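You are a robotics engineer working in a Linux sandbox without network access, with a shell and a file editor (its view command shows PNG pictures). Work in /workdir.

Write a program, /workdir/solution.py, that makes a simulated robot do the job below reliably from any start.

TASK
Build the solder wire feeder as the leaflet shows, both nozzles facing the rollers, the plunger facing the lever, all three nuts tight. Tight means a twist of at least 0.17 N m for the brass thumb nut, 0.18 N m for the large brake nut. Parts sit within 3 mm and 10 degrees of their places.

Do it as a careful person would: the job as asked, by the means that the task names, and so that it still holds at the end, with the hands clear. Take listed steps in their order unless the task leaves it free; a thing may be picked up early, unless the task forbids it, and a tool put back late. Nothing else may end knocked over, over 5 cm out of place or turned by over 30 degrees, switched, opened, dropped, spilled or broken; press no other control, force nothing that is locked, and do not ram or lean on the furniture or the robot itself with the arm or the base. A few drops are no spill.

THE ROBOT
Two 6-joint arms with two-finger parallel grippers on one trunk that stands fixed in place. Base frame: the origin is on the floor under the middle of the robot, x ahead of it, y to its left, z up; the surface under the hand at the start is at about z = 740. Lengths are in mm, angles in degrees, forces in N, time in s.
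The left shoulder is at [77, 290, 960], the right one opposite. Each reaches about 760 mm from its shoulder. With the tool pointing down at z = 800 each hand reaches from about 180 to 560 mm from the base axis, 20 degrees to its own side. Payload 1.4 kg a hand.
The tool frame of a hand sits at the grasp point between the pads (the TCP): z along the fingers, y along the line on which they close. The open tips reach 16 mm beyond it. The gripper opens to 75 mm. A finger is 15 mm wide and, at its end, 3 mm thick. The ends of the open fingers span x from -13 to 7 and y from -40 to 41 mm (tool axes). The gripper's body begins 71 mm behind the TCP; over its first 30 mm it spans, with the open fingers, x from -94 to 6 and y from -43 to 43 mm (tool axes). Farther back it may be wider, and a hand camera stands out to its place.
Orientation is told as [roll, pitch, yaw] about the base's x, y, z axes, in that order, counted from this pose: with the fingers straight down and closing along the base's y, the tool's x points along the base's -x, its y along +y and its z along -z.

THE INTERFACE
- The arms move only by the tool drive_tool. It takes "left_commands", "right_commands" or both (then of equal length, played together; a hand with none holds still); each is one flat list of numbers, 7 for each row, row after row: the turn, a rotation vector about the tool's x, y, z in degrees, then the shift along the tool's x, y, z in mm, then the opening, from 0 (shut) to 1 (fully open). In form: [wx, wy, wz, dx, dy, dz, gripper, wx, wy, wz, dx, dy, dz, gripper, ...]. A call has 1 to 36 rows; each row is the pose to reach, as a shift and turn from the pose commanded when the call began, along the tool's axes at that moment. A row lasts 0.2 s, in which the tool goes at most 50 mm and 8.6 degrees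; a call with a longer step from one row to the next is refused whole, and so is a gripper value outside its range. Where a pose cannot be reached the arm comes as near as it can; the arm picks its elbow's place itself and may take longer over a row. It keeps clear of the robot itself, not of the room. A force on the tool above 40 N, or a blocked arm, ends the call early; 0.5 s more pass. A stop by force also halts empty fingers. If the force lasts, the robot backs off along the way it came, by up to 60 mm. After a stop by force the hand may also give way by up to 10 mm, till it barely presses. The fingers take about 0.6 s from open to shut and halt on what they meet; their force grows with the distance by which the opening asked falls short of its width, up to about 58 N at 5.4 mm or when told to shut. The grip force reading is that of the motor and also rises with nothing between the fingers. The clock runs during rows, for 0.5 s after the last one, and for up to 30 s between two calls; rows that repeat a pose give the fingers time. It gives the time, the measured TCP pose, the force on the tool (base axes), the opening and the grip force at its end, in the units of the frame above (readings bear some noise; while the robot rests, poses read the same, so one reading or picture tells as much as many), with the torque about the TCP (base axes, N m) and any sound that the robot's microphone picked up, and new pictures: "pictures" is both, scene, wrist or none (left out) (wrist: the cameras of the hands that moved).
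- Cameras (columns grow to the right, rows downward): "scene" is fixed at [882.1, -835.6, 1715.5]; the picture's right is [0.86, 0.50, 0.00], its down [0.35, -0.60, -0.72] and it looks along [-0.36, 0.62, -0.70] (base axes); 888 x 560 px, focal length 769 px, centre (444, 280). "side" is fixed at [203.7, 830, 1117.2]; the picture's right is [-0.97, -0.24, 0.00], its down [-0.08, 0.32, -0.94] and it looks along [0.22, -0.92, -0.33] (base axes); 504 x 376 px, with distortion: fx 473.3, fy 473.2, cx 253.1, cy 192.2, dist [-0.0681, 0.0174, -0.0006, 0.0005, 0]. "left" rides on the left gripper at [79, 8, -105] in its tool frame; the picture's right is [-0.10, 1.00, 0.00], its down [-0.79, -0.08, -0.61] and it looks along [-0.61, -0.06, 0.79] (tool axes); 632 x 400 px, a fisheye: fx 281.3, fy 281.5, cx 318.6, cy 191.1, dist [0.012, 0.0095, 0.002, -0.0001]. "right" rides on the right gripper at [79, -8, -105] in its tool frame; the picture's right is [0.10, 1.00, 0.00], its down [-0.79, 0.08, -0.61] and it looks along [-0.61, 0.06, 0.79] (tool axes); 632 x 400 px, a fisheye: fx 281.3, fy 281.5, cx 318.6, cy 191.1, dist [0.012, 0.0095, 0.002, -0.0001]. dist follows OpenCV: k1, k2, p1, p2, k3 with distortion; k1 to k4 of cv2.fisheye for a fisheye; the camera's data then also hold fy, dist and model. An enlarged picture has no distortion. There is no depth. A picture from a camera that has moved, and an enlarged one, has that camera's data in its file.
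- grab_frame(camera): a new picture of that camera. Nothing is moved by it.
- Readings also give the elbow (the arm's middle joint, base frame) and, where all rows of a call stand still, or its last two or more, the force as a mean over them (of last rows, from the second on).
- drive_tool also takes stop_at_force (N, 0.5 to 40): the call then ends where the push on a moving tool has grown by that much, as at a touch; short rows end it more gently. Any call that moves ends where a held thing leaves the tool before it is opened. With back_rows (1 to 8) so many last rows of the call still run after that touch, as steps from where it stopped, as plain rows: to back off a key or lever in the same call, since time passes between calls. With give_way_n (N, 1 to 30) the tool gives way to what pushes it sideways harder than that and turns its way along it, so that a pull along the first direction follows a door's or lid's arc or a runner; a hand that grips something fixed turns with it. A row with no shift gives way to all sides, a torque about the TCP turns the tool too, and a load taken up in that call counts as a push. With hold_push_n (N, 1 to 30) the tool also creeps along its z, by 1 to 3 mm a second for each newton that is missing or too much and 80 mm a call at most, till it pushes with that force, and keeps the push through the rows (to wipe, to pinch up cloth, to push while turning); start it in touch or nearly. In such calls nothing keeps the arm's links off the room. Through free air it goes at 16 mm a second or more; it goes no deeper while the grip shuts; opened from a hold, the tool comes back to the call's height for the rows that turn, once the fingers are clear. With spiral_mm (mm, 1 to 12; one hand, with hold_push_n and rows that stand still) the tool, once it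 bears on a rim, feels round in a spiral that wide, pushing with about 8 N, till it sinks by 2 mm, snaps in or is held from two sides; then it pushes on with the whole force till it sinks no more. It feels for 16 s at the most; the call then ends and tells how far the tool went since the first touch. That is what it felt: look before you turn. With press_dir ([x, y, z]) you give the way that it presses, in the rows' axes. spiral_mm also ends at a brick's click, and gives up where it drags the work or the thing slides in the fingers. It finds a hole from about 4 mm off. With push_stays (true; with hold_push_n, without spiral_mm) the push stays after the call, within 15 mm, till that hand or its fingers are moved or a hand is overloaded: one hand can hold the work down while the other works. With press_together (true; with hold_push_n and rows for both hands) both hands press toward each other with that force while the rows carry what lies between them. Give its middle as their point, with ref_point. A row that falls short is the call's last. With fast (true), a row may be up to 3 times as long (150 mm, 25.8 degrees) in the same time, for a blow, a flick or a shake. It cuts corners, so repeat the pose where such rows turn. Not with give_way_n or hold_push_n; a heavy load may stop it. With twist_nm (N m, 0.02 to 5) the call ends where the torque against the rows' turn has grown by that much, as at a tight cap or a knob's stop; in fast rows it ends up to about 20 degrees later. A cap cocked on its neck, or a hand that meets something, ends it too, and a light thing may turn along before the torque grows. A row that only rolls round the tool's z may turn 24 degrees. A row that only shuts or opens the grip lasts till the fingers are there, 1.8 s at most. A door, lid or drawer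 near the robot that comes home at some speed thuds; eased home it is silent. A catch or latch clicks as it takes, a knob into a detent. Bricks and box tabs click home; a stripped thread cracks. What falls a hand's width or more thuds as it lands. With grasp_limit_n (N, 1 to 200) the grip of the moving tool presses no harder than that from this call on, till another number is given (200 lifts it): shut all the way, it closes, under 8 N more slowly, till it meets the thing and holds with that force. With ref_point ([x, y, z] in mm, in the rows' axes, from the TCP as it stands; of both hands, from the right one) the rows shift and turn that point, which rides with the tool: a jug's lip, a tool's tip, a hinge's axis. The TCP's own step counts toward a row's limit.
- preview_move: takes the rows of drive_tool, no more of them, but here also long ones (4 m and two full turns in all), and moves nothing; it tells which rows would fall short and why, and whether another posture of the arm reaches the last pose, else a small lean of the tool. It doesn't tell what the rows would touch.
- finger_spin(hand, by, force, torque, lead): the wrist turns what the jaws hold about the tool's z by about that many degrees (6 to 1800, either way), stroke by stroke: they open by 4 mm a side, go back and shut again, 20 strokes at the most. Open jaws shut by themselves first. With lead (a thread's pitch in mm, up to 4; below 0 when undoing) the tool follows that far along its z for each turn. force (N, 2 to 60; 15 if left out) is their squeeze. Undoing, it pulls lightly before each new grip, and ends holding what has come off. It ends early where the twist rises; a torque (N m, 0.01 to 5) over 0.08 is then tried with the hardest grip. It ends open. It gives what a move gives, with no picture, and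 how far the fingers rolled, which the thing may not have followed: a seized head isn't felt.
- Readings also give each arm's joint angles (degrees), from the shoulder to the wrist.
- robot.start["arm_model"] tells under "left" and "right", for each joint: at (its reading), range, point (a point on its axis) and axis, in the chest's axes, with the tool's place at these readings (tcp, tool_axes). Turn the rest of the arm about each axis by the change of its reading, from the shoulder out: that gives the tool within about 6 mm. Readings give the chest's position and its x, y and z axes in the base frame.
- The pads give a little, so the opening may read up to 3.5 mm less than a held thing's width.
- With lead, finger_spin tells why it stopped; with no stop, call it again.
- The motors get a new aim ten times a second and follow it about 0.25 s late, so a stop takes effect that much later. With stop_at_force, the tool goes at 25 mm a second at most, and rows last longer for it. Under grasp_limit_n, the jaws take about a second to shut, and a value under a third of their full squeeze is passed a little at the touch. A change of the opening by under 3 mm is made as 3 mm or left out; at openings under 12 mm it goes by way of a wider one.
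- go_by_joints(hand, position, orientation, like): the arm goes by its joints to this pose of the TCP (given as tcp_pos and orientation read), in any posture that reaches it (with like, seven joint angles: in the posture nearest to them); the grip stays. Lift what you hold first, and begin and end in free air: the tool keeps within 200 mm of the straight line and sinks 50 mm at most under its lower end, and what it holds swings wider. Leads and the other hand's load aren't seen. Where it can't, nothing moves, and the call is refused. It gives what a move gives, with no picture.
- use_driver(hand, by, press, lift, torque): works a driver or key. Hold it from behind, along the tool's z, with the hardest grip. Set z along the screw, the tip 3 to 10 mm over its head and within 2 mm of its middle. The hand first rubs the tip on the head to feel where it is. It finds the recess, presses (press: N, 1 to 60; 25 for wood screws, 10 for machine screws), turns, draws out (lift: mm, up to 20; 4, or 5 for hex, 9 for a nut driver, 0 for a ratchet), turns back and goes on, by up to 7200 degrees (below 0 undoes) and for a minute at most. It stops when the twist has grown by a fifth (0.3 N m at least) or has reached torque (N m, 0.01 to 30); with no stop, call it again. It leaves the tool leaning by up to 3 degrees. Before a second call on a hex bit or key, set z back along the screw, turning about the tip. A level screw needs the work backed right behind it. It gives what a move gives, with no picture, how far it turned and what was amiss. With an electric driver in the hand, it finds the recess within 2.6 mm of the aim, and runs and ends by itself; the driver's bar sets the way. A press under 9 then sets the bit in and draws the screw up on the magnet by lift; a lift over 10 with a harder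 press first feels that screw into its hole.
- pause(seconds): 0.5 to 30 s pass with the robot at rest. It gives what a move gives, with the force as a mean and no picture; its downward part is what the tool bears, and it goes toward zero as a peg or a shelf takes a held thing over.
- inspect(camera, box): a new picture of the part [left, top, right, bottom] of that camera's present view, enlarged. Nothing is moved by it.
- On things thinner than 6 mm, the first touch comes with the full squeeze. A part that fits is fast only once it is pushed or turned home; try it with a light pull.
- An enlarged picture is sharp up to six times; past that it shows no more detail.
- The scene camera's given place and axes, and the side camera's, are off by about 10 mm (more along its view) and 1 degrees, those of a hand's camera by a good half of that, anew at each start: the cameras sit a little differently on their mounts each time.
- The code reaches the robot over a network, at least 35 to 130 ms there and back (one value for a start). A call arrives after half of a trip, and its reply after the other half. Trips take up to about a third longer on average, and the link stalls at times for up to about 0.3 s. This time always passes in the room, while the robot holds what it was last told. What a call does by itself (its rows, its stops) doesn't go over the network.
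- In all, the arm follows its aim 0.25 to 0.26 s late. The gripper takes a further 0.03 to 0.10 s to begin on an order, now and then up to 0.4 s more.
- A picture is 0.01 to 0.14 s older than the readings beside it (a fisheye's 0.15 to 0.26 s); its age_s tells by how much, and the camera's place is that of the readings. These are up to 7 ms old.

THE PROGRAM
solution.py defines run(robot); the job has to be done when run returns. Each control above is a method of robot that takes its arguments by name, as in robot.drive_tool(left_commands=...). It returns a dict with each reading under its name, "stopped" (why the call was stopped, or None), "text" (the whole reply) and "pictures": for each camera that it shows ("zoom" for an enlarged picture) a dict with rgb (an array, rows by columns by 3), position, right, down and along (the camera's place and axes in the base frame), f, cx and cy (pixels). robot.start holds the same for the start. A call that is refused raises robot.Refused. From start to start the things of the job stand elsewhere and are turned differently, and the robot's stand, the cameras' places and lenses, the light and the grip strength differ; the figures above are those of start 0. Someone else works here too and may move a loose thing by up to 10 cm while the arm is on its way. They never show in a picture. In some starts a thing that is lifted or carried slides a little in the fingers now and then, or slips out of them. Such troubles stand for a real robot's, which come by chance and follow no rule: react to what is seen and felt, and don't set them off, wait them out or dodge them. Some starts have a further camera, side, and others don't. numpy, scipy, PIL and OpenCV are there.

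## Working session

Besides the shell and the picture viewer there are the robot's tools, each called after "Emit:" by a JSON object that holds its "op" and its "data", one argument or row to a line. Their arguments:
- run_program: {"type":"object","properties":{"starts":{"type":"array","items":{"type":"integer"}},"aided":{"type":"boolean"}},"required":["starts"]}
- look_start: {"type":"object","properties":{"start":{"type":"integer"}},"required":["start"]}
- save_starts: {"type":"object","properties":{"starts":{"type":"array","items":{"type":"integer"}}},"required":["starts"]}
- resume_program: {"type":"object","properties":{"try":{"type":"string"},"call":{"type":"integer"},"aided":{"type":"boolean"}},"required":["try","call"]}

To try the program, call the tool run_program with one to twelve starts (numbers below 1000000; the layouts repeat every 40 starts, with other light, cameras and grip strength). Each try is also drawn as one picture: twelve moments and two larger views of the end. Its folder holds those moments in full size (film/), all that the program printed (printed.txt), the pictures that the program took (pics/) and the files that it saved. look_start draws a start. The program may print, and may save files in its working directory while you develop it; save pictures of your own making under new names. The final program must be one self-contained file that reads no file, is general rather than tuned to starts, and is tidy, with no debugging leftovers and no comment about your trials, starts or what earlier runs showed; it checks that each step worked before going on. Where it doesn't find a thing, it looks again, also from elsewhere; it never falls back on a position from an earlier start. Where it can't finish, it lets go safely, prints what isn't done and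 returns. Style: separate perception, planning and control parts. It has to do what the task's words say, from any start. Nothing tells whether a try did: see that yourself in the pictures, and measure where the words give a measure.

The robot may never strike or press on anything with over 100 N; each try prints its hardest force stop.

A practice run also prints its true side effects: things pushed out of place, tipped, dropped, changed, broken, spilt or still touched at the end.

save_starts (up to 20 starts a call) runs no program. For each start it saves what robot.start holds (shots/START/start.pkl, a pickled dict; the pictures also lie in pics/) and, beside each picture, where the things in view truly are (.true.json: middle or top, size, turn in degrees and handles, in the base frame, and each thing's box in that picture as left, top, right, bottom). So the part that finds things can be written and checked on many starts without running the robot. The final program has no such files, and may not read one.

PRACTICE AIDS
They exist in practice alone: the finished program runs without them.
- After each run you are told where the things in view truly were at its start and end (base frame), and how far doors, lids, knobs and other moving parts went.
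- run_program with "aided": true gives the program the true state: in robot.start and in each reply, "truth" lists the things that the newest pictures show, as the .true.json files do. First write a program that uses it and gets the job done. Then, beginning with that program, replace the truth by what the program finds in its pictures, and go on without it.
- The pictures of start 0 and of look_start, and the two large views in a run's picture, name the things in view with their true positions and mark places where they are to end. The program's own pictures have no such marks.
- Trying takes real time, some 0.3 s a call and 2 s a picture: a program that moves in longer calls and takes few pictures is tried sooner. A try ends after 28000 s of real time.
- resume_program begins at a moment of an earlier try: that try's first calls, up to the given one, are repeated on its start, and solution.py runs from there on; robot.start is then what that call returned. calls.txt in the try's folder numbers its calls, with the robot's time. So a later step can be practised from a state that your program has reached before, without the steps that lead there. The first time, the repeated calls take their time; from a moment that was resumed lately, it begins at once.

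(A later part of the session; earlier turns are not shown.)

Emit:
{"op": "run_program", "data": {
  "starts": [401,441,422,475,403,404,405,406,409,410,411,412]
}}

```text
start 401: the program crashed; ended at 796 s after 375 calls; force stops 0; side effects: none; picture: runs/038_start401/film.png
truly, at the start (base frame, mm): feeder housing middle [343.0, 85.0, 787.0], turned 169.0 degrees; drive roller middle [410.0, -190.0, 751.0], turned -60.0 degrees; pinch lever middle [528.0, -162.0, 756.0], turned -60.0 degrees; pinch roller middle [440.0, -242.0, 751.0], turned -60.0 degrees; spring block middle [584.0, -263.0, 754.0], turned -60.0 degrees; wire guide middle [468.0, -163.0, 755.0], turned 30.0 degrees; wire guide middle [502.0, -223.0, 755.0], turned 30.0 degrees; spacer sleeve middle [470.0, -294.0, 757.0], turned -60.0 degrees; spacer sleeve middle [493.0, -333.0, 757.0], turned -60.0 degrees; amber roller cover middle [595.0, 35.0, 754.0], turned -113.0 degrees; brake disc middle [499.0, 365.0, 748.0], turned -96.0 degrees; small solder spool middle [605.0, 423.0, 760.0], turned -96.0 degrees; pressure collar middle [491.0, 295.0, 749.0], turned -96.0 degrees; brass thumb nut middle [597.0, 340.0, 751.0], turned 84.0 degrees; brass thumb nut middle [590.0, 280.0, 751.0], turned 84.0 degrees; large brake nut middle [506.0, 435.0, 751.0], turned 84.0 degrees
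truly, at the end (base frame, mm): feeder housing middle [343.0, 85.0, 787.0], turned 169.0 degrees; drive roller middle [306.0, 107.0, 789.0], turned -11.0 degrees; pinch lever middle [301.0, 79.0, 786.0], turned -11.0 degrees; pinch roller middle [301.0, 79.0, 789.0], turned 1.0 degrees; spring block middle [335.0, 54.0, 784.0], turned 169.0 degrees; wire guide middle [332.0, 87.0, 785.0], turned 169.0 degrees; wire guide middle [275.0, 98.0, 785.0], turned -11.0 degrees; spacer sleeve middle [236.0, 87.0, 787.0], turned -1.0 degrees; spacer sleeve middle [370.0, 98.0, 787.0], turned 1.0 degrees; amber roller cover middle [303.0, 92.0, 803.0], turned 169.0 degrees; brake disc middle [499.0, 365.0, 748.0], turned -96.0 degrees; small solder spool middle [605.0, 423.0, 760.0], turned -96.0 degrees; pressure collar middle [491.0, 295.0, 749.0], turned -96.0 degrees; brass thumb nut middle [597.0, 340.0, 751.0], turned 84.0 degrees; brass thumb nut middle [590.0, 280.0, 751.0], turned 84.0 degrees; large brake nut middle [506.0, 435.0, 751.0], turned 84.0 degrees
Setback: the cover does not lie as expected.
Setback: the housing is not where it was.
Traceback (most recent call last):
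  File "solution.py", line 2176, in run
    (experiment if 'experiment' in globals() else _run)(_Robot(robot))
    ~~~~~~~~~~~~~~~~~~~~~~~~~~~~~~~~~~~~~~~~~~~~~~~~~~~^^^^^^^^^^^^^^^
  File "solution.py", line 2036, in run
    fitter.fit(step)
    ~~~~~~~~~~^^^^^^
  File "solution.py", line 2159, in _fit_step
    _save(self, f'step {LEAFLET.index(step)} {step.kind.name}')
    ~~~~~^^^^^^^^^^^^^^^^^^^^^^^^^^^^^^^^^^^^^^^^^^^^^^^^^^^^^^
  File "solution.py", line 2125, in _save
    _pickle.dump(dict(state=w.state, cov=w.covariance, things=[{k: v for k, v in vars(t).items() if k not in ('kind', 'shape', 'carries', 'strokes')} for t in w.things], rests=w.cover_rests, bare=w.bare,
    ~~~~~~~~~~~~^^^^^^^^^^^^^^^^^^^^^^^^^^^^^^^^^^^^^^^^^^^^^^^^^^^^^^^^^^^^^^^^^^^^^^^^^^^^^^^^^^^^^^^^^^^^^^^^^^^^^^^^^^^^^^^^^^^^^^^^^^^^^^^^^^^^^^^^^^^^^^^^^^^^^^^^^^^^^^^^^^^^^^^^^^^^^^^^^^^^^^^^^^^
_pickle.PicklingError: Can't pickle <class '<run_path>.Arm'>: import of module '<run_path>' failed

start 441: the program crashed; ended at 790 s after 393 calls; force stops 1, the hardest at 40 N; side effects: none; picture: runs/038_start441/film.png
truly, at the start (base frame, mm): feeder housing middle [343.0, 85.0, 787.0], turned 169.0 degrees; drive roller middle [410.0, -190.0, 751.0], turned -60.0 degrees; pinch lever middle [528.0, -162.0, 756.0], turned -60.0 degrees; pinch roller middle [440.0, -242.0, 751.0], turned -60.0 degrees; spring block middle [584.0, -263.0, 754.0], turned -60.0 degrees; wire guide middle [468.0, -163.0, 755.0], turned 30.0 degrees; wire guide middle [502.0, -223.0, 755.0], turned 30.0 degrees; spacer sleeve middle [470.0, -294.0, 757.0], turned -60.0 degrees; spacer sleeve middle [493.0, -333.0, 757.0], turned -60.0 degrees; amber roller cover middle [595.0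, 35.0, 754.0], turned -113.0 degrees; brake disc middle [499.0, 365.0, 748.0], turned -96.0 degrees; small solder spool middle [605.0, 423.0, 760.0], turned -96.0 degrees; pressure collar middle [491.0, 295.0, 749.0], turned -96.0 degrees; brass thumb nut middle [597.0, 340.0, 751.0], turned 84.0 degrees; brass thumb nut middle [590.0, 280.0, 751.0], turned 84.0 degrees; large brake nut middle [506.0, 435.0, 751.0], turned 84.0 degrees
truly, at the end (base frame, mm): feeder housing middle [343.0, 85.0, 787.0], turned 169.0 degrees; drive roller middle [307.0, 107.0, 789.0], turned -11.0 degrees; pinch lever middle [301.0, 79.0, 786.0], turned -11.0 degrees; pinch roller middle [300.0, 78.0, 789.0], turned 12.0 degrees; spring block middle [335.0, 53.0, 784.0], turned 169.0 degrees; wire guide middle [332.0, 87.0, 785.0], turned 169.0 degrees; wire guide middle [275.0, 98.0, 785.0], turned -11.0 degrees; spacer sleeve middle [235.0, 87.0, 787.0], turned -6.0 degrees; spacer sleeve middle [370.0, 98.0, 787.0], turned 0.0 degrees; amber roller cover middle [303.0, 92.0, 803.0], turned 169.0 degrees; brake disc middle [499.0, 365.0, 748.0], turned -96.0 degrees; small solder spool middle [605.0, 423.0, 760.0], turned -96.0 degrees; pressure collar middle [491.0, 295.0, 749.0], turned -96.0 degrees; brass thumb nut middle [597.0, 340.0, 751.0], turned 84.0 degrees; brass thumb nut middle [590.0, 280.0, 751.0], turned 84.0 degrees; large brake nut middle [506.0, 435.0, 751.0], turned 84.0 degrees
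Setback: the pinch lever does not lie as expected.
Setback: the housing is not where it was.
Traceback (most recent call last):
  File "solution.py", line 2176, in run
    (experiment if 'experiment' in globals() else _run)(_Robot(robot))
    ~~~~~~~~~~~~~~~~~~~~~~~~~~~~~~~~~~~~~~~~~~~~~~~~~~~^^^^^^^^^^^^^^^
  File "solution.py", line 2036, in run
    fitter.fit(step)
    ~~~~~~~~~~^^^^^^
  File "solution.py", line 2159, in _fit_step
    _save(self, f'step {LEAFLET.index(step)} {step.kind.name}')
    ~~~~~^^^^^^^^^^^^^^^^^^^^^^^^^^^^^^^^^^^^^^^^^^^^^^^^^^^^^^
  File "solution.py", line 2125, in _save
    _pickle.dump(dict(state=w.state, cov=w.covariance, things=[{k: v for k, v in vars(t).items() if k not in ('kind', 'shape', 'carries', 'strokes')} for t in w.things], rests=w.cover_rests, bare=w.bare,
    ~~~~~~~~~~~~^^^^^^^^^^^^^^^^^^^^^^^^^^^^^^^^^^^^^^^^^^^^^^^^^^^^^^^^^^^^^^^^^^^^^^^^^^^^^^^^^^^^^^^^^^^^^^^^^^^^^^^^^^^^^^^^^^^^^^^^^^^^^^^^^^^^^^^^^^^^^^^^^^^^^^^^^^^^^^^^^^^^^^^^^^^^^^^^^^^^^^^^^^^
_pickle.PicklingError: Can't pickle <class '<run_path>.Arm'>: import of module '<run_path>' failed

start 422: the program crashed; ended at 551 s after 339 calls; force stops 0; side effects: none; picture: runs/038_start422/film.png
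truly, at the start (base frame, mm): feeder housing middle [433.0, 69.0, 787.0], turned -172.0 degrees; drive roller middle [384.0, -182.0, 751.0], turned -77.0 degrees; pinch lever middle [505.0, -190.0, 756.0], turned -77.0 degrees; pinch roller middle [397.0, -241.0, 751.0], turned -77.0 degrees; spring block middle [528.0, -303.0, 754.0], turned -77.0 degrees; wire guide middle [446.0, -173.0, 755.0], turned 13.0 degrees; wire guide middle [462.0, -241.0, 755.0], turned 13.0 degrees; spacer sleeve middle [411.0, -299.0, 757.0], turned -77.0 degrees; spacer sleeve middle [421.0, -343.0, 757.0], turned -77.0 degrees; amber roller cover middle [656.0, -76.0, 754.0], turned -73.0 degrees; brake disc middle [477.0, 354.0, 748.0], turned -68.0 degrees; small solder spool middle [544.0, 454.0, 760.0], turned -68.0 degrees; pressure collar middle [503.0, 289.0, 749.0], turned -68.0 degrees; brass thumb nut middle [575.0, 377.0, 751.0], turned 112.0 degrees; brass thumb nut middle [597.0, 321.0, 751.0], turned 112.0 degrees; large brake nut middle [451.0, 419.0, 751.0], turned 112.0 degrees
truly, at the end (base frame, mm): feeder housing middle [434.0, 76.0, 787.0], turned -168.0 degrees; drive roller middle [392.0, 82.0, 789.0], turned -76.0 degrees; pinch lever middle [398.0, 54.0, 786.0], turned 12.0 degrees; pinch roller middle [398.0, 54.0, 789.0], turned 4.0 degrees; spring block middle [439.0, 44.0, 784.0], turned -168.0 degrees; wire guide middle [424.0, 74.0, 785.0], turned -168.0 degrees; wire guide middle [367.0, 62.0, 785.0], turned 12.0 degrees; spacer sleeve middle [455.0, 99.0, 787.0], turned -37.0 degrees; spacer sleeve middle [334.0, 37.0, 787.0], turned -16.0 degrees; amber roller cover middle [395.0, 68.0, 803.0], turned -169.0 degrees; brake disc middle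 [477.0, 354.0, 748.0], turned -68.0 degrees; small solder spool middle [544.0, 454.0, 760.0], turned -68.0 degrees; pressure collar middle [503.0, 289.0, 749.0], turned -68.0 degrees; brass thumb nut middle [575.0, 377.0, 751.0], turned 112.0 degrees; brass thumb nut middle [597.0, 321.0, 751.0], turned 112.0 degrees; large brake nut middle [451.0, 419.0, 751.0], turned 112.0 degrees
Setback: the wire guide is not where it was.
Traceback (most recent call last):
  File "solution.py", line 2176, in run
    (experiment if 'experiment' in globals() else _run)(_Robot(robot))
    ~~~~~~~~~~~~~~~~~~~~~~~~~~~~~~~~~~~~~~~~~~~~~~~~~~~^^^^^^^^^^^^^^^
  File "solution.py", line 2036, in run
    fitter.fit(step)
    ~~~~~~~~~~^^^^^^
  File "solution.py", line 2159, in _fit_step
    _save(self, f'step {LEAFLET.index(step)} {step.kind.name}')
    ~~~~~^^^^^^^^^^^^^^^^^^^^^^^^^^^^^^^^^^^^^^^^^^^^^^^^^^^^^^
  File "solution.py", line 2125, in _save
    _pickle.dump(dict(state=w.state, cov=w.covariance, things=[{k: v for k, v in vars(t).items() if k not in ('kind', 'shape', 'carries', 'strokes')} for t in w.things], rests=w.cover_rests, bare=w.bare,
    ~~~~~~~~~~~~^^^^^^^^^^^^^^^^^^^^^^^^^^^^^^^^^^^^^^^^^^^^^^^^^^^^^^^^^^^^^^^^^^^^^^^^^^^^^^^^^^^^^^^^^^^^^^^^^^^^^^^^^^^^^^^^^^^^^^^^^^^^^^^^^^^^^^^^^^^^^^^^^^^^^^^^^^^^^^^^^^^^^^^^^^^^^^^^^^^^^^^^^^^
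_pickle.PicklingError: Can't pickle <class '<run_path>.Arm'>: import of module '<run_path>' failed

start 475: the program crashed; ended at 586 s after 396 calls; force stops 0; side effects: none; picture: runs/038_start475/film.png
truly, at the start (base frame, mm): feeder housing middle [429.0, -128.0, 787.0], turned 26.0 degrees; drive roller middle [477.0, -305.0, 751.0], turned -101.0 degrees; pinch lever middle [583.0, -362.0, 756.0], turned -101.0 degrees; pinch roller middle [465.0, -364.0, 751.0], turned -101.0 degrees; spring block middle [559.0, -474.0, 754.0], turned -101.0 degrees; wire guide middle [537.0, -322.0, 755.0], turned -11.0 degrees; wire guide middle [524.0, -391.0, 755.0], turned -11.0 degrees; spacer sleeve middle [453.0, -422.0, 757.0], turned -101.0 degrees; spacer sleeve middle [444.0, -467.0, 757.0], turned -101.0 degrees; amber roller cover middle [620.0, -154.0, 754.0], turned -95.0 degrees; brake disc middle [362.0, 179.0, 748.0], turned -79.0 degrees; small solder spool middle [448.0, 265.0, 760.0], turned -79.0 degrees; pressure collar middle [375.0, 111.0, 749.0], turned -79.0 degrees; brass thumb nut middle [463.0, 183.0, 751.0], turned 101.0 degrees; brass thumb nut middle [474.0, 124.0, 751.0], turned 101.0 degrees; large brake nut middle [349.0, 248.0, 751.0], turned 101.0 degrees
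truly, at the end (base frame, mm): feeder housing middle [429.0, -128.0, 787.0], turned 26.0 degrees; drive roller middle [472.0, -123.0, 789.0], turned -63.0 degrees; pinch lever middle [459.0, -97.0, 786.0], turned -153.0 degrees; pinch roller middle [460.0, -98.0, 789.0], turned 3.0 degrees; spring block middle [416.0, -98.0, 784.0], turned 26.0 degrees; wire guide middle [491.0, -97.0, 785.0], turned -154.0 degrees; wire guide middle [438.0, -123.0, 785.0], turned 27.0 degrees; spacer sleeve middle [517.0, -65.0, 787.0], turned -56.0 degrees; spacer sleeve middle [416.0, -155.0, 787.0], turned -65.0 degrees; amber roller cover middle [467.0, -110.0, 803.0], turned -154.0 degrees; brake disc middle [362.0, 179.0, 748.0], turned -79.0 degrees; small solder spool middle [448.0, 265.0, 760.0], turned -79.0 degrees; pressure collar middle [375.0, 111.0, 749.0], turned -79.0 degrees; brass thumb nut middle [463.0, 183.0, 751.0], turned 101.0 degrees; brass thumb nut middle [474.0, 124.0, 751.0], turned 101.0 degrees; large brake nut middle [349.0, 248.0, 751.0], turned 101.0 degrees
Setback: the cover did not come up in the fingers.
Traceback (most recent call last):
  File "solution.py", line 2176, in run
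    (experiment if 'experiment' in globals() else _run)(_Robot(robot))
    ~~~~~~~~~~~~~~~~~~~~~~~~~~~~~~~~~~~~~~~~~~~~~~~~~~~^^^^^^^^^^^^^^^
  File "solution.py", line 2036, in run
    fitter.fit(step)
    ~~~~~~~~~~^^^^^^
  File "solution.py", line 2159, in _fit_step
    _save(self, f'step {LEAFLET.index(step)} {step.kind.name}')
    ~~~~~^^^^^^^^^^^^^^^^^^^^^^^^^^^^^^^^^^^^^^^^^^^^^^^^^^^^^^
  File "solution.py", line 2125, in _save
    _pickle.dump(dict(state=w.state, cov=w.covariance, things=[{k: v for k, v in vars(t).items() if k not in ('kind', 'shape', 'carries', 'strokes')} for t in w.things], rests=w.cover_rests, bare=w.bare,
    ~~~~~~~~~~~~^^^^^^^^^^^^^^^^^^^^^^^^^^^^^^^^^^^^^^^^^^^^^^^^^^^^^^^^^^^^^^^^^^^^^^^^^^^^^^^^^^^^^^^^^^^^^^^^^^^^^^^^^^^^^^^^^^^^^^^^^^^^^^^^^^^^^^^^^^^^^^^^^^^^^^^^^^^^^^^^^^^^^^^^^^^^^^^^^^^^^^^^^^^
_pickle.PicklingError: Can't pickle <class '<run_path>.Arm'>: import of module '<run_path>' failed

start 403: the program crashed; ended at 499 s after 312 calls; force stops 0; side effects: none; picture: runs/038_start403/film.png
truly, at the start (base frame, mm): feeder housing middle [451.0, 15.0, 787.0], turned 109.0 degrees; drive roller middle [381.0, -234.0, 751.0], turned -77.0 degrees; pinch lever middle [501.0, -242.0, 756.0], turned -77.0 degrees; pinch roller middle [394.0, -293.0, 751.0], turned -77.0 degrees; spring block middle [525.0, -355.0, 754.0], turned -77.0 degrees; wire guide middle [443.0, -225.0, 755.0], turned 13.0 degrees; wire guide middle [459.0, -293.0, 755.0], turned 13.0 degrees; spacer sleeve middle [408.0, -351.0, 757.0], turned -77.0 degrees; spacer sleeve middle [418.0, -395.0, 757.0], turned -77.0 degrees; amber roller cover middle [625.0, -51.0, 754.0], turned -92.0 degrees; brake disc middle [505.0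, 397.0, 748.0], turned -115.0 degrees; small solder spool middle [624.0, 416.0, 760.0], turned -115.0 degrees; pressure collar middle [475.0, 333.0, 749.0], turned -115.0 degrees; brass thumb nut middle [589.0, 341.0, 751.0], turned 65.0 degrees; brass thumb nut middle [563.0, 286.0, 751.0], turned 65.0 degrees; large brake nut middle [535.0, 460.0, 751.0], turned 65.0 degrees
truly, at the end (base frame, mm): feeder housing middle [451.0, 15.0, 787.0], turned 109.0 degrees; drive roller middle [451.0, 58.0, 789.0], turned -71.0 degrees; pinch lever middle [424.0, 48.0, 786.0], turned -72.0 degrees; pinch roller middle [424.0, 48.0, 789.0], turned -38.0 degrees; spring block middle [419.0, 6.0, 784.0], turned 109.0 degrees; wire guide middle [428.0, 80.0, 785.0], turned -72.0 degrees; wire guide middle [448.0, 25.0, 785.0], turned 107.0 degrees; spacer sleeve middle [475.0, -2.0, 787.0], turned -30.0 degrees; spacer sleeve middle [400.0, 109.0, 787.0], turned -7.0 degrees; amber roller cover middle [437.0, 53.0, 803.0], turned -71.0 degrees; brake disc middle [505.0, 397.0, 748.0], turned -115.0 degrees; small solder spool middle [624.0, 416.0, 760.0], turned -115.0 degrees; pressure collar middle [475.0, 333.0, 749.0], turned -115.0 degrees; brass thumb nut middle [589.0, 341.0, 751.0], turned 65.0 degrees; brass thumb nut middle [563.0, 286.0, 751.0], turned 65.0 degrees; large brake nut middle [535.0, 460.0, 751.0], turned 65.0 degrees
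Traceback (most recent call last):
  File "solution.py", line 2176, in run
    (experiment if 'experiment' in globals() else _run)(_Robot(robot))
    ~~~~~~~~~~~~~~~~~~~~~~~~~~~~~~~~~~~~~~~~~~~~~~~~~~~^^^^^^^^^^^^^^^
  File "solution.py", line 2036, in run
    fitter.fit(step)
    ~~~~~~~~~~^^^^^^
  File "solution.py", line 2159, in _fit_step
    _save(self, f'step {LEAFLET.index(step)} {step.kind.name}')
    ~~~~~^^^^^^^^^^^^^^^^^^^^^^^^^^^^^^^^^^^^^^^^^^^^^^^^^^^^^^
  File "solution.py", line 2125, in _save
    _pickle.dump(dict(state=w.state, cov=w.covariance, things=[{k: v for k, v in vars(t).items() if k not in ('kind', 'shape', 'carries', 'strokes')} for t in w.things], rests=w.cover_rests, bare=w.bare,
    ~~~~~~~~~~~~^^^^^^^^^^^^^^^^^^^^^^^^^^^^^^^^^^^^^^^^^^^^^^^^^^^^^^^^^^^^^^^^^^^^^^^^^^^^^^^^^^^^^^^^^^^^^^^^^^^^^^^^^^^^^^^^^^^^^^^^^^^^^^^^^^^^^^^^^^^^^^^^^^^^^^^^^^^^^^^^^^^^^^^^^^^^^^^^^^^^^^^^^^^
_pickle.PicklingError: Can't pickle <class '<run_path>.Arm'>: import of module '<run_path>' failed

start 404: the program ran to its end; ended at 1160 s after 709 calls; force stops 0; side effects: none; picture: runs/038_start404/film.png
truly, at the start (base frame, mm): feeder housing middle [430.0, 104.0, 787.0], turned -85.0 degrees; drive roller middle [459.0, -162.0, 751.0], turned -105.0 degrees; pinch lever middle [561.0, -227.0, 756.0], turned -105.0 degrees; pinch roller middle [443.0, -220.0, 751.0], turned -105.0 degrees; spring block middle [528.0, -337.0, 754.0], turned -105.0 degrees; wire guide middle [518.0, -184.0, 755.0], turned -15.0 degrees; wire guide middle [499.0, -251.0, 755.0], turned -15.0 degrees; spacer sleeve middle [427.0, -278.0, 757.0], turned -105.0 degrees; spacer sleeve middle [415.0, -321.0, 757.0], turned -105.0 degrees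; amber roller cover middle [543.0, 98.0, 754.0], turned -87.0 degrees; brake disc middle [332.0, 398.0, 748.0], turned -82.0 degrees; small solder spool middle [421.0, 479.0, 760.0], turned -82.0 degrees; pressure collar middle [342.0, 329.0, 749.0], turned -82.0 degrees; brass thumb nut middle [433.0, 397.0, 751.0], turned 98.0 degrees; brass thumb nut middle [441.0, 338.0, 751.0], turned 98.0 degrees; large brake nut middle [322.0, 467.0, 751.0], turned 98.0 degrees
truly, at the end (base frame, mm): feeder housing middle [431.0, 104.0, 787.0], turned -84.0 degrees; drive roller middle [421.0, 63.0, 789.0], turned -84.0 degrees; pinch lever middle [449.0, 65.0, 786.0], turned -85.0 degrees; pinch roller middle [450.0, 65.0, 789.0], turned -101.0 degrees; spring block middle [463.0, 105.0, 784.0], turned -84.0 degrees; wire guide middle [438.0, 36.0, 785.0], turned 96.0 degrees; wire guide middle [432.0, 93.0, 785.0], turned -85.0 degrees; spacer sleeve middle [410.0, 126.0, 787.0], turned -68.0 degrees; spacer sleeve middle [459.0, 0.0, 787.0], turned -60.0 degrees; amber roller cover middle [435.0, 62.0, 803.0], turned -85.0 degrees; brake disc middle [442.0, 193.0, 778.0], turned -116.0 degrees; small solder spool middle [443.0, 193.0, 799.0], turned -128.0 degrees; pressure collar middle [442.0, 193.0, 820.0], turned -107.0 degrees; brass thumb nut middle [459.0, 0.0, 813.0], turned 16.0 degrees; brass thumb nut middle [411.0, 126.0, 813.0], turned 35.0 degrees; large brake nut middle [442.0, 193.0, 832.0], turned 27.0 degrees
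The feeder is built and its three nuts are tight.

start 405: the program ran to its end; ended at 1136 s after 697 calls; force stops 0; side effects: none; picture: runs/038_start405/film.png
truly, at the start (base frame, mm): feeder housing middle [389.0, -88.0, 787.0], turned -92.0 degrees; drive roller middle [323.0, -342.0, 751.0], turned -85.0 degrees; pinch lever middle [442.0, -366.0, 756.0], turned -85.0 degrees; pinch roller middle [328.0, -402.0, 751.0], turned -85.0 degrees; spring block middle [450.0, -481.0, 754.0], turned -85.0 degrees; wire guide middle [386.0, -341.0, 755.0], turned 5.0 degrees; wire guide middle [393.0, -411.0, 755.0], turned 5.0 degrees; spacer sleeve middle [334.0, -461.0, 757.0], turned -85.0 degrees; spacer sleeve middle [338.0, -506.0, 757.0], turned -85.0 degrees; amber roller cover middle [544.0, -147.0, 754.0], turned -92.0 degrees; brake disc middle [347.0, 269.0, 748.0], turned -92.0 degrees; small solder spool middle [449.0, 334.0, 760.0], turned -92.0 degrees; pressure collar middle [345.0, 199.0, 749.0], turned -92.0 degrees; brass thumb nut middle [446.0, 251.0, 751.0], turned 88.0 degrees; brass thumb nut middle [444.0, 191.0, 751.0], turned 88.0 degrees; large brake nut middle [349.0, 339.0, 751.0], turned 88.0 degrees
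truly, at the end (base frame, mm): feeder housing middle [389.0, -88.0, 787.0], turned -93.0 degrees; drive roller middle [373.0, -127.0, 789.0], turned -92.0 degrees; pinch lever middle [402.0, -128.0, 786.0], turned -92.0 degrees; pinch roller middle [401.0, -128.0, 789.0], turned -46.0 degrees; spring block middle [422.0, -91.0, 784.0], turned -92.0 degrees; wire guide middle [386.0, -157.0, 785.0], turned 88.0 degrees; wire guide middle [389.0, -99.0, 785.0], turned -92.0 degrees; spacer sleeve middle [403.0, -195.0, 787.0], turned -37.0 degrees; spacer sleeve middle [373.0, -63.0, 787.0], turned -6.0 degrees; amber roller cover middle [387.0, -129.0, 803.0], turned -93.0 degrees; brake disc middle [413.0, -1.0, 778.0], turned -133.0 degrees; small solder spool middle [412.0, -1.0, 799.0], turned -135.0 degrees; pressure collar middle [413.0, -1.0, 820.0], turned -118.0 degrees; brass thumb nut middle [403.0, -195.0, 813.0], turned 18.0 degrees; brass thumb nut middle [372.0, -63.0, 813.0], turned 29.0 degrees; large brake nut middle [413.0, -1.0, 832.0], turned 9.0 degrees
The feeder is built and its three nuts are tight.

start 406: the program ran to its end; ended at 1130 s after 701 calls; force stops 0; side effects: none; picture: runs/038_start406/film.png
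truly, at the start (base frame, mm): feeder housing middle [338.0, 5.0, 787.0], turned 17.0 degrees; drive roller middle [490.0, -255.0, 751.0], turned -91.0 degrees; pinch lever middle [605.0, -292.0, 756.0], turned -91.0 degrees; pinch roller middle [488.0, -315.0, 751.0], turned -91.0 degrees; spring block middle [600.0, -407.0, 754.0], turned -91.0 degrees; wire guide middle [552.0, -261.0, 755.0], turned -1.0 degrees; wire guide middle [551.0, -331.0, 755.0], turned -1.0 degrees; spacer sleeve middle [487.0, -375.0, 757.0], turned -91.0 degrees; spacer sleeve middle [486.0, -420.0, 757.0], turned -91.0 degrees; amber roller cover middle [594.0, -103.0, 754.0], turned -109.0 degrees; brake disc middle [454.0, 244.0, 748.0], turned -79.0 degrees; small solder spool middle [539.0, 330.0, 760.0], turned -79.0 degrees; pressure collar middle [467.0, 175.0, 749.0], turned -79.0 degrees; brass thumb nut middle [555.0, 248.0, 751.0], turned 101.0 degrees; brass thumb nut middle [566.0, 189.0, 751.0], turned 101.0 degrees; large brake nut middle [440.0, 313.0, 751.0], turned 101.0 degrees
truly, at the end (base frame, mm): feeder housing middle [338.0, 5.0, 787.0], turned 17.0 degrees; drive roller middle [380.0, 3.0, 789.0], turned -73.0 degrees; pinch lever middle [372.0, 30.0, 786.0], turned 17.0 degrees; pinch roller middle [372.0, 30.0, 789.0], turned -5.0 degrees; spring block middle [330.0, 37.0, 784.0], turned 18.0 degrees; wire guide middle [348.0, 8.0, 785.0], turned 17.0 degrees; wire guide middle [403.0, 25.0, 785.0], turned -163.0 degrees; spacer sleeve middle [320.0, -19.0, 787.0], turned -34.0 degrees; spacer sleeve middle [434.0, 53.0, 787.0], turned -27.0 degrees; amber roller cover middle [376.0, 16.0, 803.0], turned -163.0 degrees; brake disc middle [248.0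, -2.0, 778.0], turned -132.0 degrees; small solder spool middle [247.0, -3.0, 799.0], turned -140.0 degrees; pressure collar middle [248.0, -2.0, 820.0], turned -120.0 degrees; brass thumb nut middle [434.0, 53.0, 813.0], turned 49.0 degrees; brass thumb nut middle [320.0, -19.0, 813.0], turned 31.0 degrees; large brake nut middle [248.0, -2.0, 832.0], turned 20.0 degrees
The feeder is built and its three nuts are tight.

start 409: the program ran to its end; ended at 1096 s after 685 calls; force stops 0; side effects: none; picture: runs/038_start409/film.png
truly, at the start (base frame, mm): feeder housing middle [320.0, -23.0, 787.0], turned -44.0 degrees; drive roller middle [501.0, -241.0, 751.0], turned -104.0 degrees; pinch lever middle [605.0, -303.0, 756.0], turned -104.0 degrees; pinch roller middle [486.0, -299.0, 751.0], turned -104.0 degrees; spring block middle [575.0, -414.0, 754.0], turned -104.0 degrees; wire guide middle [561.0, -261.0, 755.0], turned -14.0 degrees; wire guide middle [544.0, -329.0, 755.0], turned -14.0 degrees; spacer sleeve middle [472.0, -358.0, 757.0], turned -104.0 degrees; spacer sleeve middle [461.0, -401.0, 757.0], turned -104.0 degrees; amber roller cover middle [556.0, -98.0, 754.0], turned -90.0 degrees; brake disc middle [486.0, 274.0, 748.0], turned -67.0 degrees; small solder spool middle [551.0, 376.0, 760.0], turned -67.0 degrees; pressure collar middle [513.0, 210.0, 749.0], turned -67.0 degrees; brass thumb nut middle [584.0, 300.0, 751.0], turned 113.0 degrees; brass thumb nut middle [607.0, 245.0, 751.0], turned 113.0 degrees; large brake nut middle [458.0, 339.0, 751.0], turned 113.0 degrees
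truly, at the end (base frame, mm): feeder housing middle [320.0, -23.0, 787.0], turned -44.0 degrees; drive roller middle [339.0, -60.0, 789.0], turned -44.0 degrees; pinch lever middle [359.0, -40.0, 786.0], turned -44.0 degrees; pinch roller middle [359.0, -41.0, 789.0], turned -56.0 degrees; spring block middle [344.0, -1.0, 784.0], turned -44.0 degrees; wire guide middle [370.0, -70.0, 785.0], turned 137.0 degrees; wire guide middle [328.0, -30.0, 785.0], turned -43.0 degrees; spacer sleeve middle [291.0, -19.0, 787.0], turned -38.0 degrees; spacer sleeve middle [408.0, -83.0, 787.0], turned -57.0 degrees; amber roller cover middle [350.0, -52.0, 803.0], turned 136.0 degrees; brake disc middle [271.0, 53.0, 778.0], turned -123.0 degrees; small solder spool middle [271.0, 52.0, 799.0], turned -130.0 degrees; pressure collar middle [271.0, 53.0, 820.0], turned -111.0 degrees; brass thumb nut middle [290.0, -19.0, 813.0], turned 27.0 degrees; brass thumb nut middle [409.0, -83.0, 813.0], turned 24.0 degrees; large brake nut middle [271.0, 53.0, 832.0], turned 27.0 degrees
The feeder is built and its three nuts are tight.

start 410: the program ran to its end; ended at 1241 s after 758 calls; force stops 0; side effects: none; picture: runs/038_start410/film.png
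truly, at the start (base frame, mm): feeder housing middle [296.0, 114.0, 787.0], turned -174.0 degrees; drive roller middle [337.0, -45.0, 751.0], turned -105.0 degrees; pinch lever middle [440.0, -109.0, 756.0], turned -105.0 degrees; pinch roller middle [322.0, -103.0, 751.0], turned -105.0 degrees; spring block middle [408.0, -219.0, 754.0], turned -105.0 degrees; wire guide middle [397.0, -66.0, 755.0], turned -15.0 degrees; wire guide middle [378.0, -134.0, 755.0], turned -15.0 degrees; spacer sleeve middle [306.0, -161.0, 757.0], turned -105.0 degrees; spacer sleeve middle [294.0, -205.0, 757.0], turned -105.0 degrees; amber roller cover middle [568.0, 89.0, 754.0], turned -99.0 degrees; brake disc middle [372.0, 375.0, 748.0], turned -102.0 degrees; small solder spool middle [484.0, 420.0, 760.0], turned -102.0 degrees; pressure collar middle [356.0, 307.0, 749.0], turned -102.0 degrees; brass thumb nut middle [466.0, 339.0, 751.0], turned 78.0 degrees; brass thumb nut middle [453.0, 280.0, 751.0], turned 78.0 degrees; large brake nut middle [387.0, 443.0, 751.0], turned 78.0 degrees
truly, at the end (base frame, mm): feeder housing middle [296.0, 113.0, 787.0], turned -174.0 degrees; drive roller middle [254.0, 124.0, 789.0], turned -84.0 degrees; pinch lever middle [257.0, 95.0, 786.0], turned 6.0 degrees; pinch roller middle [257.0, 96.0, 789.0], turned -108.0 degrees; spring block middle [297.0, 81.0, 784.0], turned -174.0 degrees; wire guide middle [285.0, 113.0, 785.0], turned -174.0 degrees; wire guide middle [227.0, 106.0, 785.0], turned 6.0 degrees; spacer sleeve middle [192.0, 85.0, 787.0], turned -39.0 degrees; spacer sleeve middle [318.0, 134.0, 787.0], turned -78.0 degrees; amber roller cover middle [255.0, 109.0, 803.0], turned -174.0 degrees; brake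 disc middle [385.0, 103.0, 778.0], turned -147.0 degrees; small solder spool middle [386.0, 103.0, 799.0], turned -154.0 degrees; pressure collar middle [385.0, 103.0, 820.0], turned -136.0 degrees; brass thumb nut middle [318.0, 134.0, 813.0], turned 5.0 degrees; brass thumb nut middle [192.0, 85.0, 813.0], turned -4.0 degrees; large brake nut middle [385.0, 103.0, 832.0], turned -10.0 degrees
The feeder is built and its three nuts are tight.

start 411: the program ran to its end; ended at 1080 s after 640 calls; force stops 0; side effects: none; picture: runs/038_start411/film.png
truly, at the start (base frame, mm): feeder housing middle [381.0, 26.0, 787.0], turned -38.0 degrees; drive roller middle [463.0, -210.0, 751.0], turned -109.0 degrees; pinch lever middle [561.0, -281.0, 756.0], turned -109.0 degrees; pinch roller middle [443.0, -267.0, 751.0], turned -109.0 degrees; spring block middle [521.0, -389.0, 754.0], turned -109.0 degrees; wire guide middle [521.0, -235.0, 755.0], turned -19.0 degrees; wire guide middle [498.0, -301.0, 755.0], turned -19.0 degrees; spacer sleeve middle [424.0, -323.0, 757.0], turned -109.0 degrees; spacer sleeve middle [409.0, -366.0, 757.0], turned -109.0 degrees; amber roller cover middle [593.0, 141.0, 754.0], turned -122.0 degrees; brake disc middle [432.0, 371.0, 748.0], turned -86.0 degrees; small solder spool middle [527.0, 446.0, 760.0], turned -86.0 degrees; pressure collar middle [437.0, 301.0, 749.0], turned -86.0 degrees; brass thumb nut middle [532.0, 363.0, 751.0], turned 94.0 degrees; brass thumb nut middle [537.0, 303.0, 751.0], turned 94.0 degrees; large brake nut middle [427.0, 441.0, 751.0], turned 94.0 degrees
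truly, at the end (base frame, mm): feeder housing middle [382.0, 27.0, 787.0], turned -39.0 degrees; drive roller middle [403.0, -10.0, 789.0], turned -39.0 degrees; pinch lever middle [422.0, 13.0, 786.0], turned -39.0 degrees; pinch roller middle [422.0, 13.0, 789.0], turned -69.0 degrees; spring block middle [403.0, 51.0, 784.0], turned -39.0 degrees; wire guide middle [435.0, -16.0, 785.0], turned 141.0 degrees; wire guide middle [390.0, 20.0, 785.0], turned -39.0 degrees; spacer sleeve middle [352.0, 29.0, 787.0], turned -69.0 degrees; spacer sleeve middle [475.0, -27.0, 787.0], turned -60.0 degrees; amber roller cover middle [414.0, 1.0, 803.0], turned 140.0 degrees; brake disc middle [326.0, 99.0, 778.0], turned -125.0 degrees; small solder spool middle [326.0, 98.0, 799.0], turned -134.0 degrees; pressure collar middle [326.0, 99.0, 820.0], turned -123.0 degrees; brass thumb nut middle [352.0, 28.0, 813.0], turned 16.0 degrees; brass thumb nut middle [475.0, -26.0, 813.0], turned 15.0 degrees; large brake nut middle [326.0, 98.0, 832.0], turned 20.0 degrees
The feeder is built and its three nuts are tight.

start 412: the program ran to its end; ended at 1210 s after 715 calls; force stops 1, the hardest at 45 N; side effects: none; picture: runs/038_start412/film.png
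truly, at the start (base frame, mm): feeder housing middle [373.0, -50.0, 787.0], turned 177.0 degrees; drive roller middle [372.0, -246.0, 751.0], turned -109.0 degrees; pinch lever middle [470.0, -316.0, 756.0], turned -109.0 degrees; pinch roller middle [352.0, -303.0, 751.0], turned -109.0 degrees; spring block middle [430.0, -424.0, 754.0], turned -109.0 degrees; wire guide middle [430.0, -271.0, 755.0], turned -19.0 degrees; wire guide middle [407.0, -337.0, 755.0], turned -19.0 degrees; spacer sleeve middle [333.0, -359.0, 757.0], turned -109.0 degrees; spacer sleeve middle [318.0, -402.0, 757.0], turned -109.0 degrees; amber roller cover middle [556.0, 74.0, 754.0], turned -84.0 degrees; brake disc middle [315.0, 212.0, 748.0], turned -88.0 degrees; small solder spool middle [413.0, 283.0, 760.0], turned -88.0 degrees; pressure collar middle [317.0, 142.0, 749.0], turned -88.0 degrees; brass thumb nut middle [416.0, 200.0, 751.0], turned 92.0 degrees; brass thumb nut middle [418.0, 140.0, 751.0], turned 92.0 degrees; large brake nut middle [313.0, 282.0, 751.0], turned 92.0 degrees
truly, at the end (base frame, mm): feeder housing middle [373.0, -50.0, 787.0], turned 177.0 degrees; drive roller middle [333.0, -34.0, 789.0], turned -93.0 degrees; pinch lever middle [332.0, -62.0, 786.0], turned -3.0 degrees; pinch roller middle [332.0, -62.0, 789.0], turned -33.0 degrees; spring block middle [369.0, -82.0, 784.0], turned 177.0 degrees; wire guide middle [304.0, -47.0, 785.0], turned -3.0 degrees; wire guide middle [362.0, -50.0, 785.0], turned 177.0 degrees; spacer sleeve middle [398.0, -33.0, 787.0], turned -53.0 degrees; spacer sleeve middle [266.0, -63.0, 787.0], turned -43.0 degrees; amber roller cover middle [331.0, -48.0, 803.0], turned -3.0 degrees; brake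 disc middle [460.0, -74.0, 778.0], turned -101.0 degrees; small solder spool middle [459.0, -76.0, 799.0], turned -124.0 degrees; pressure collar middle [460.0, -75.0, 820.0], turned -121.0 degrees; brass thumb nut middle [266.0, -63.0, 813.0], turned 18.0 degrees; brass thumb nut middle [398.0, -34.0, 813.0], turned 44.0 degrees; large brake nut middle [459.0, -75.0, 832.0], turned 64.0 degrees
Setback: the brass nut did not come up in the fingers.
Setback: the spool did not come up in the fingers.
The feeder is built and its three nuts are tight.
```

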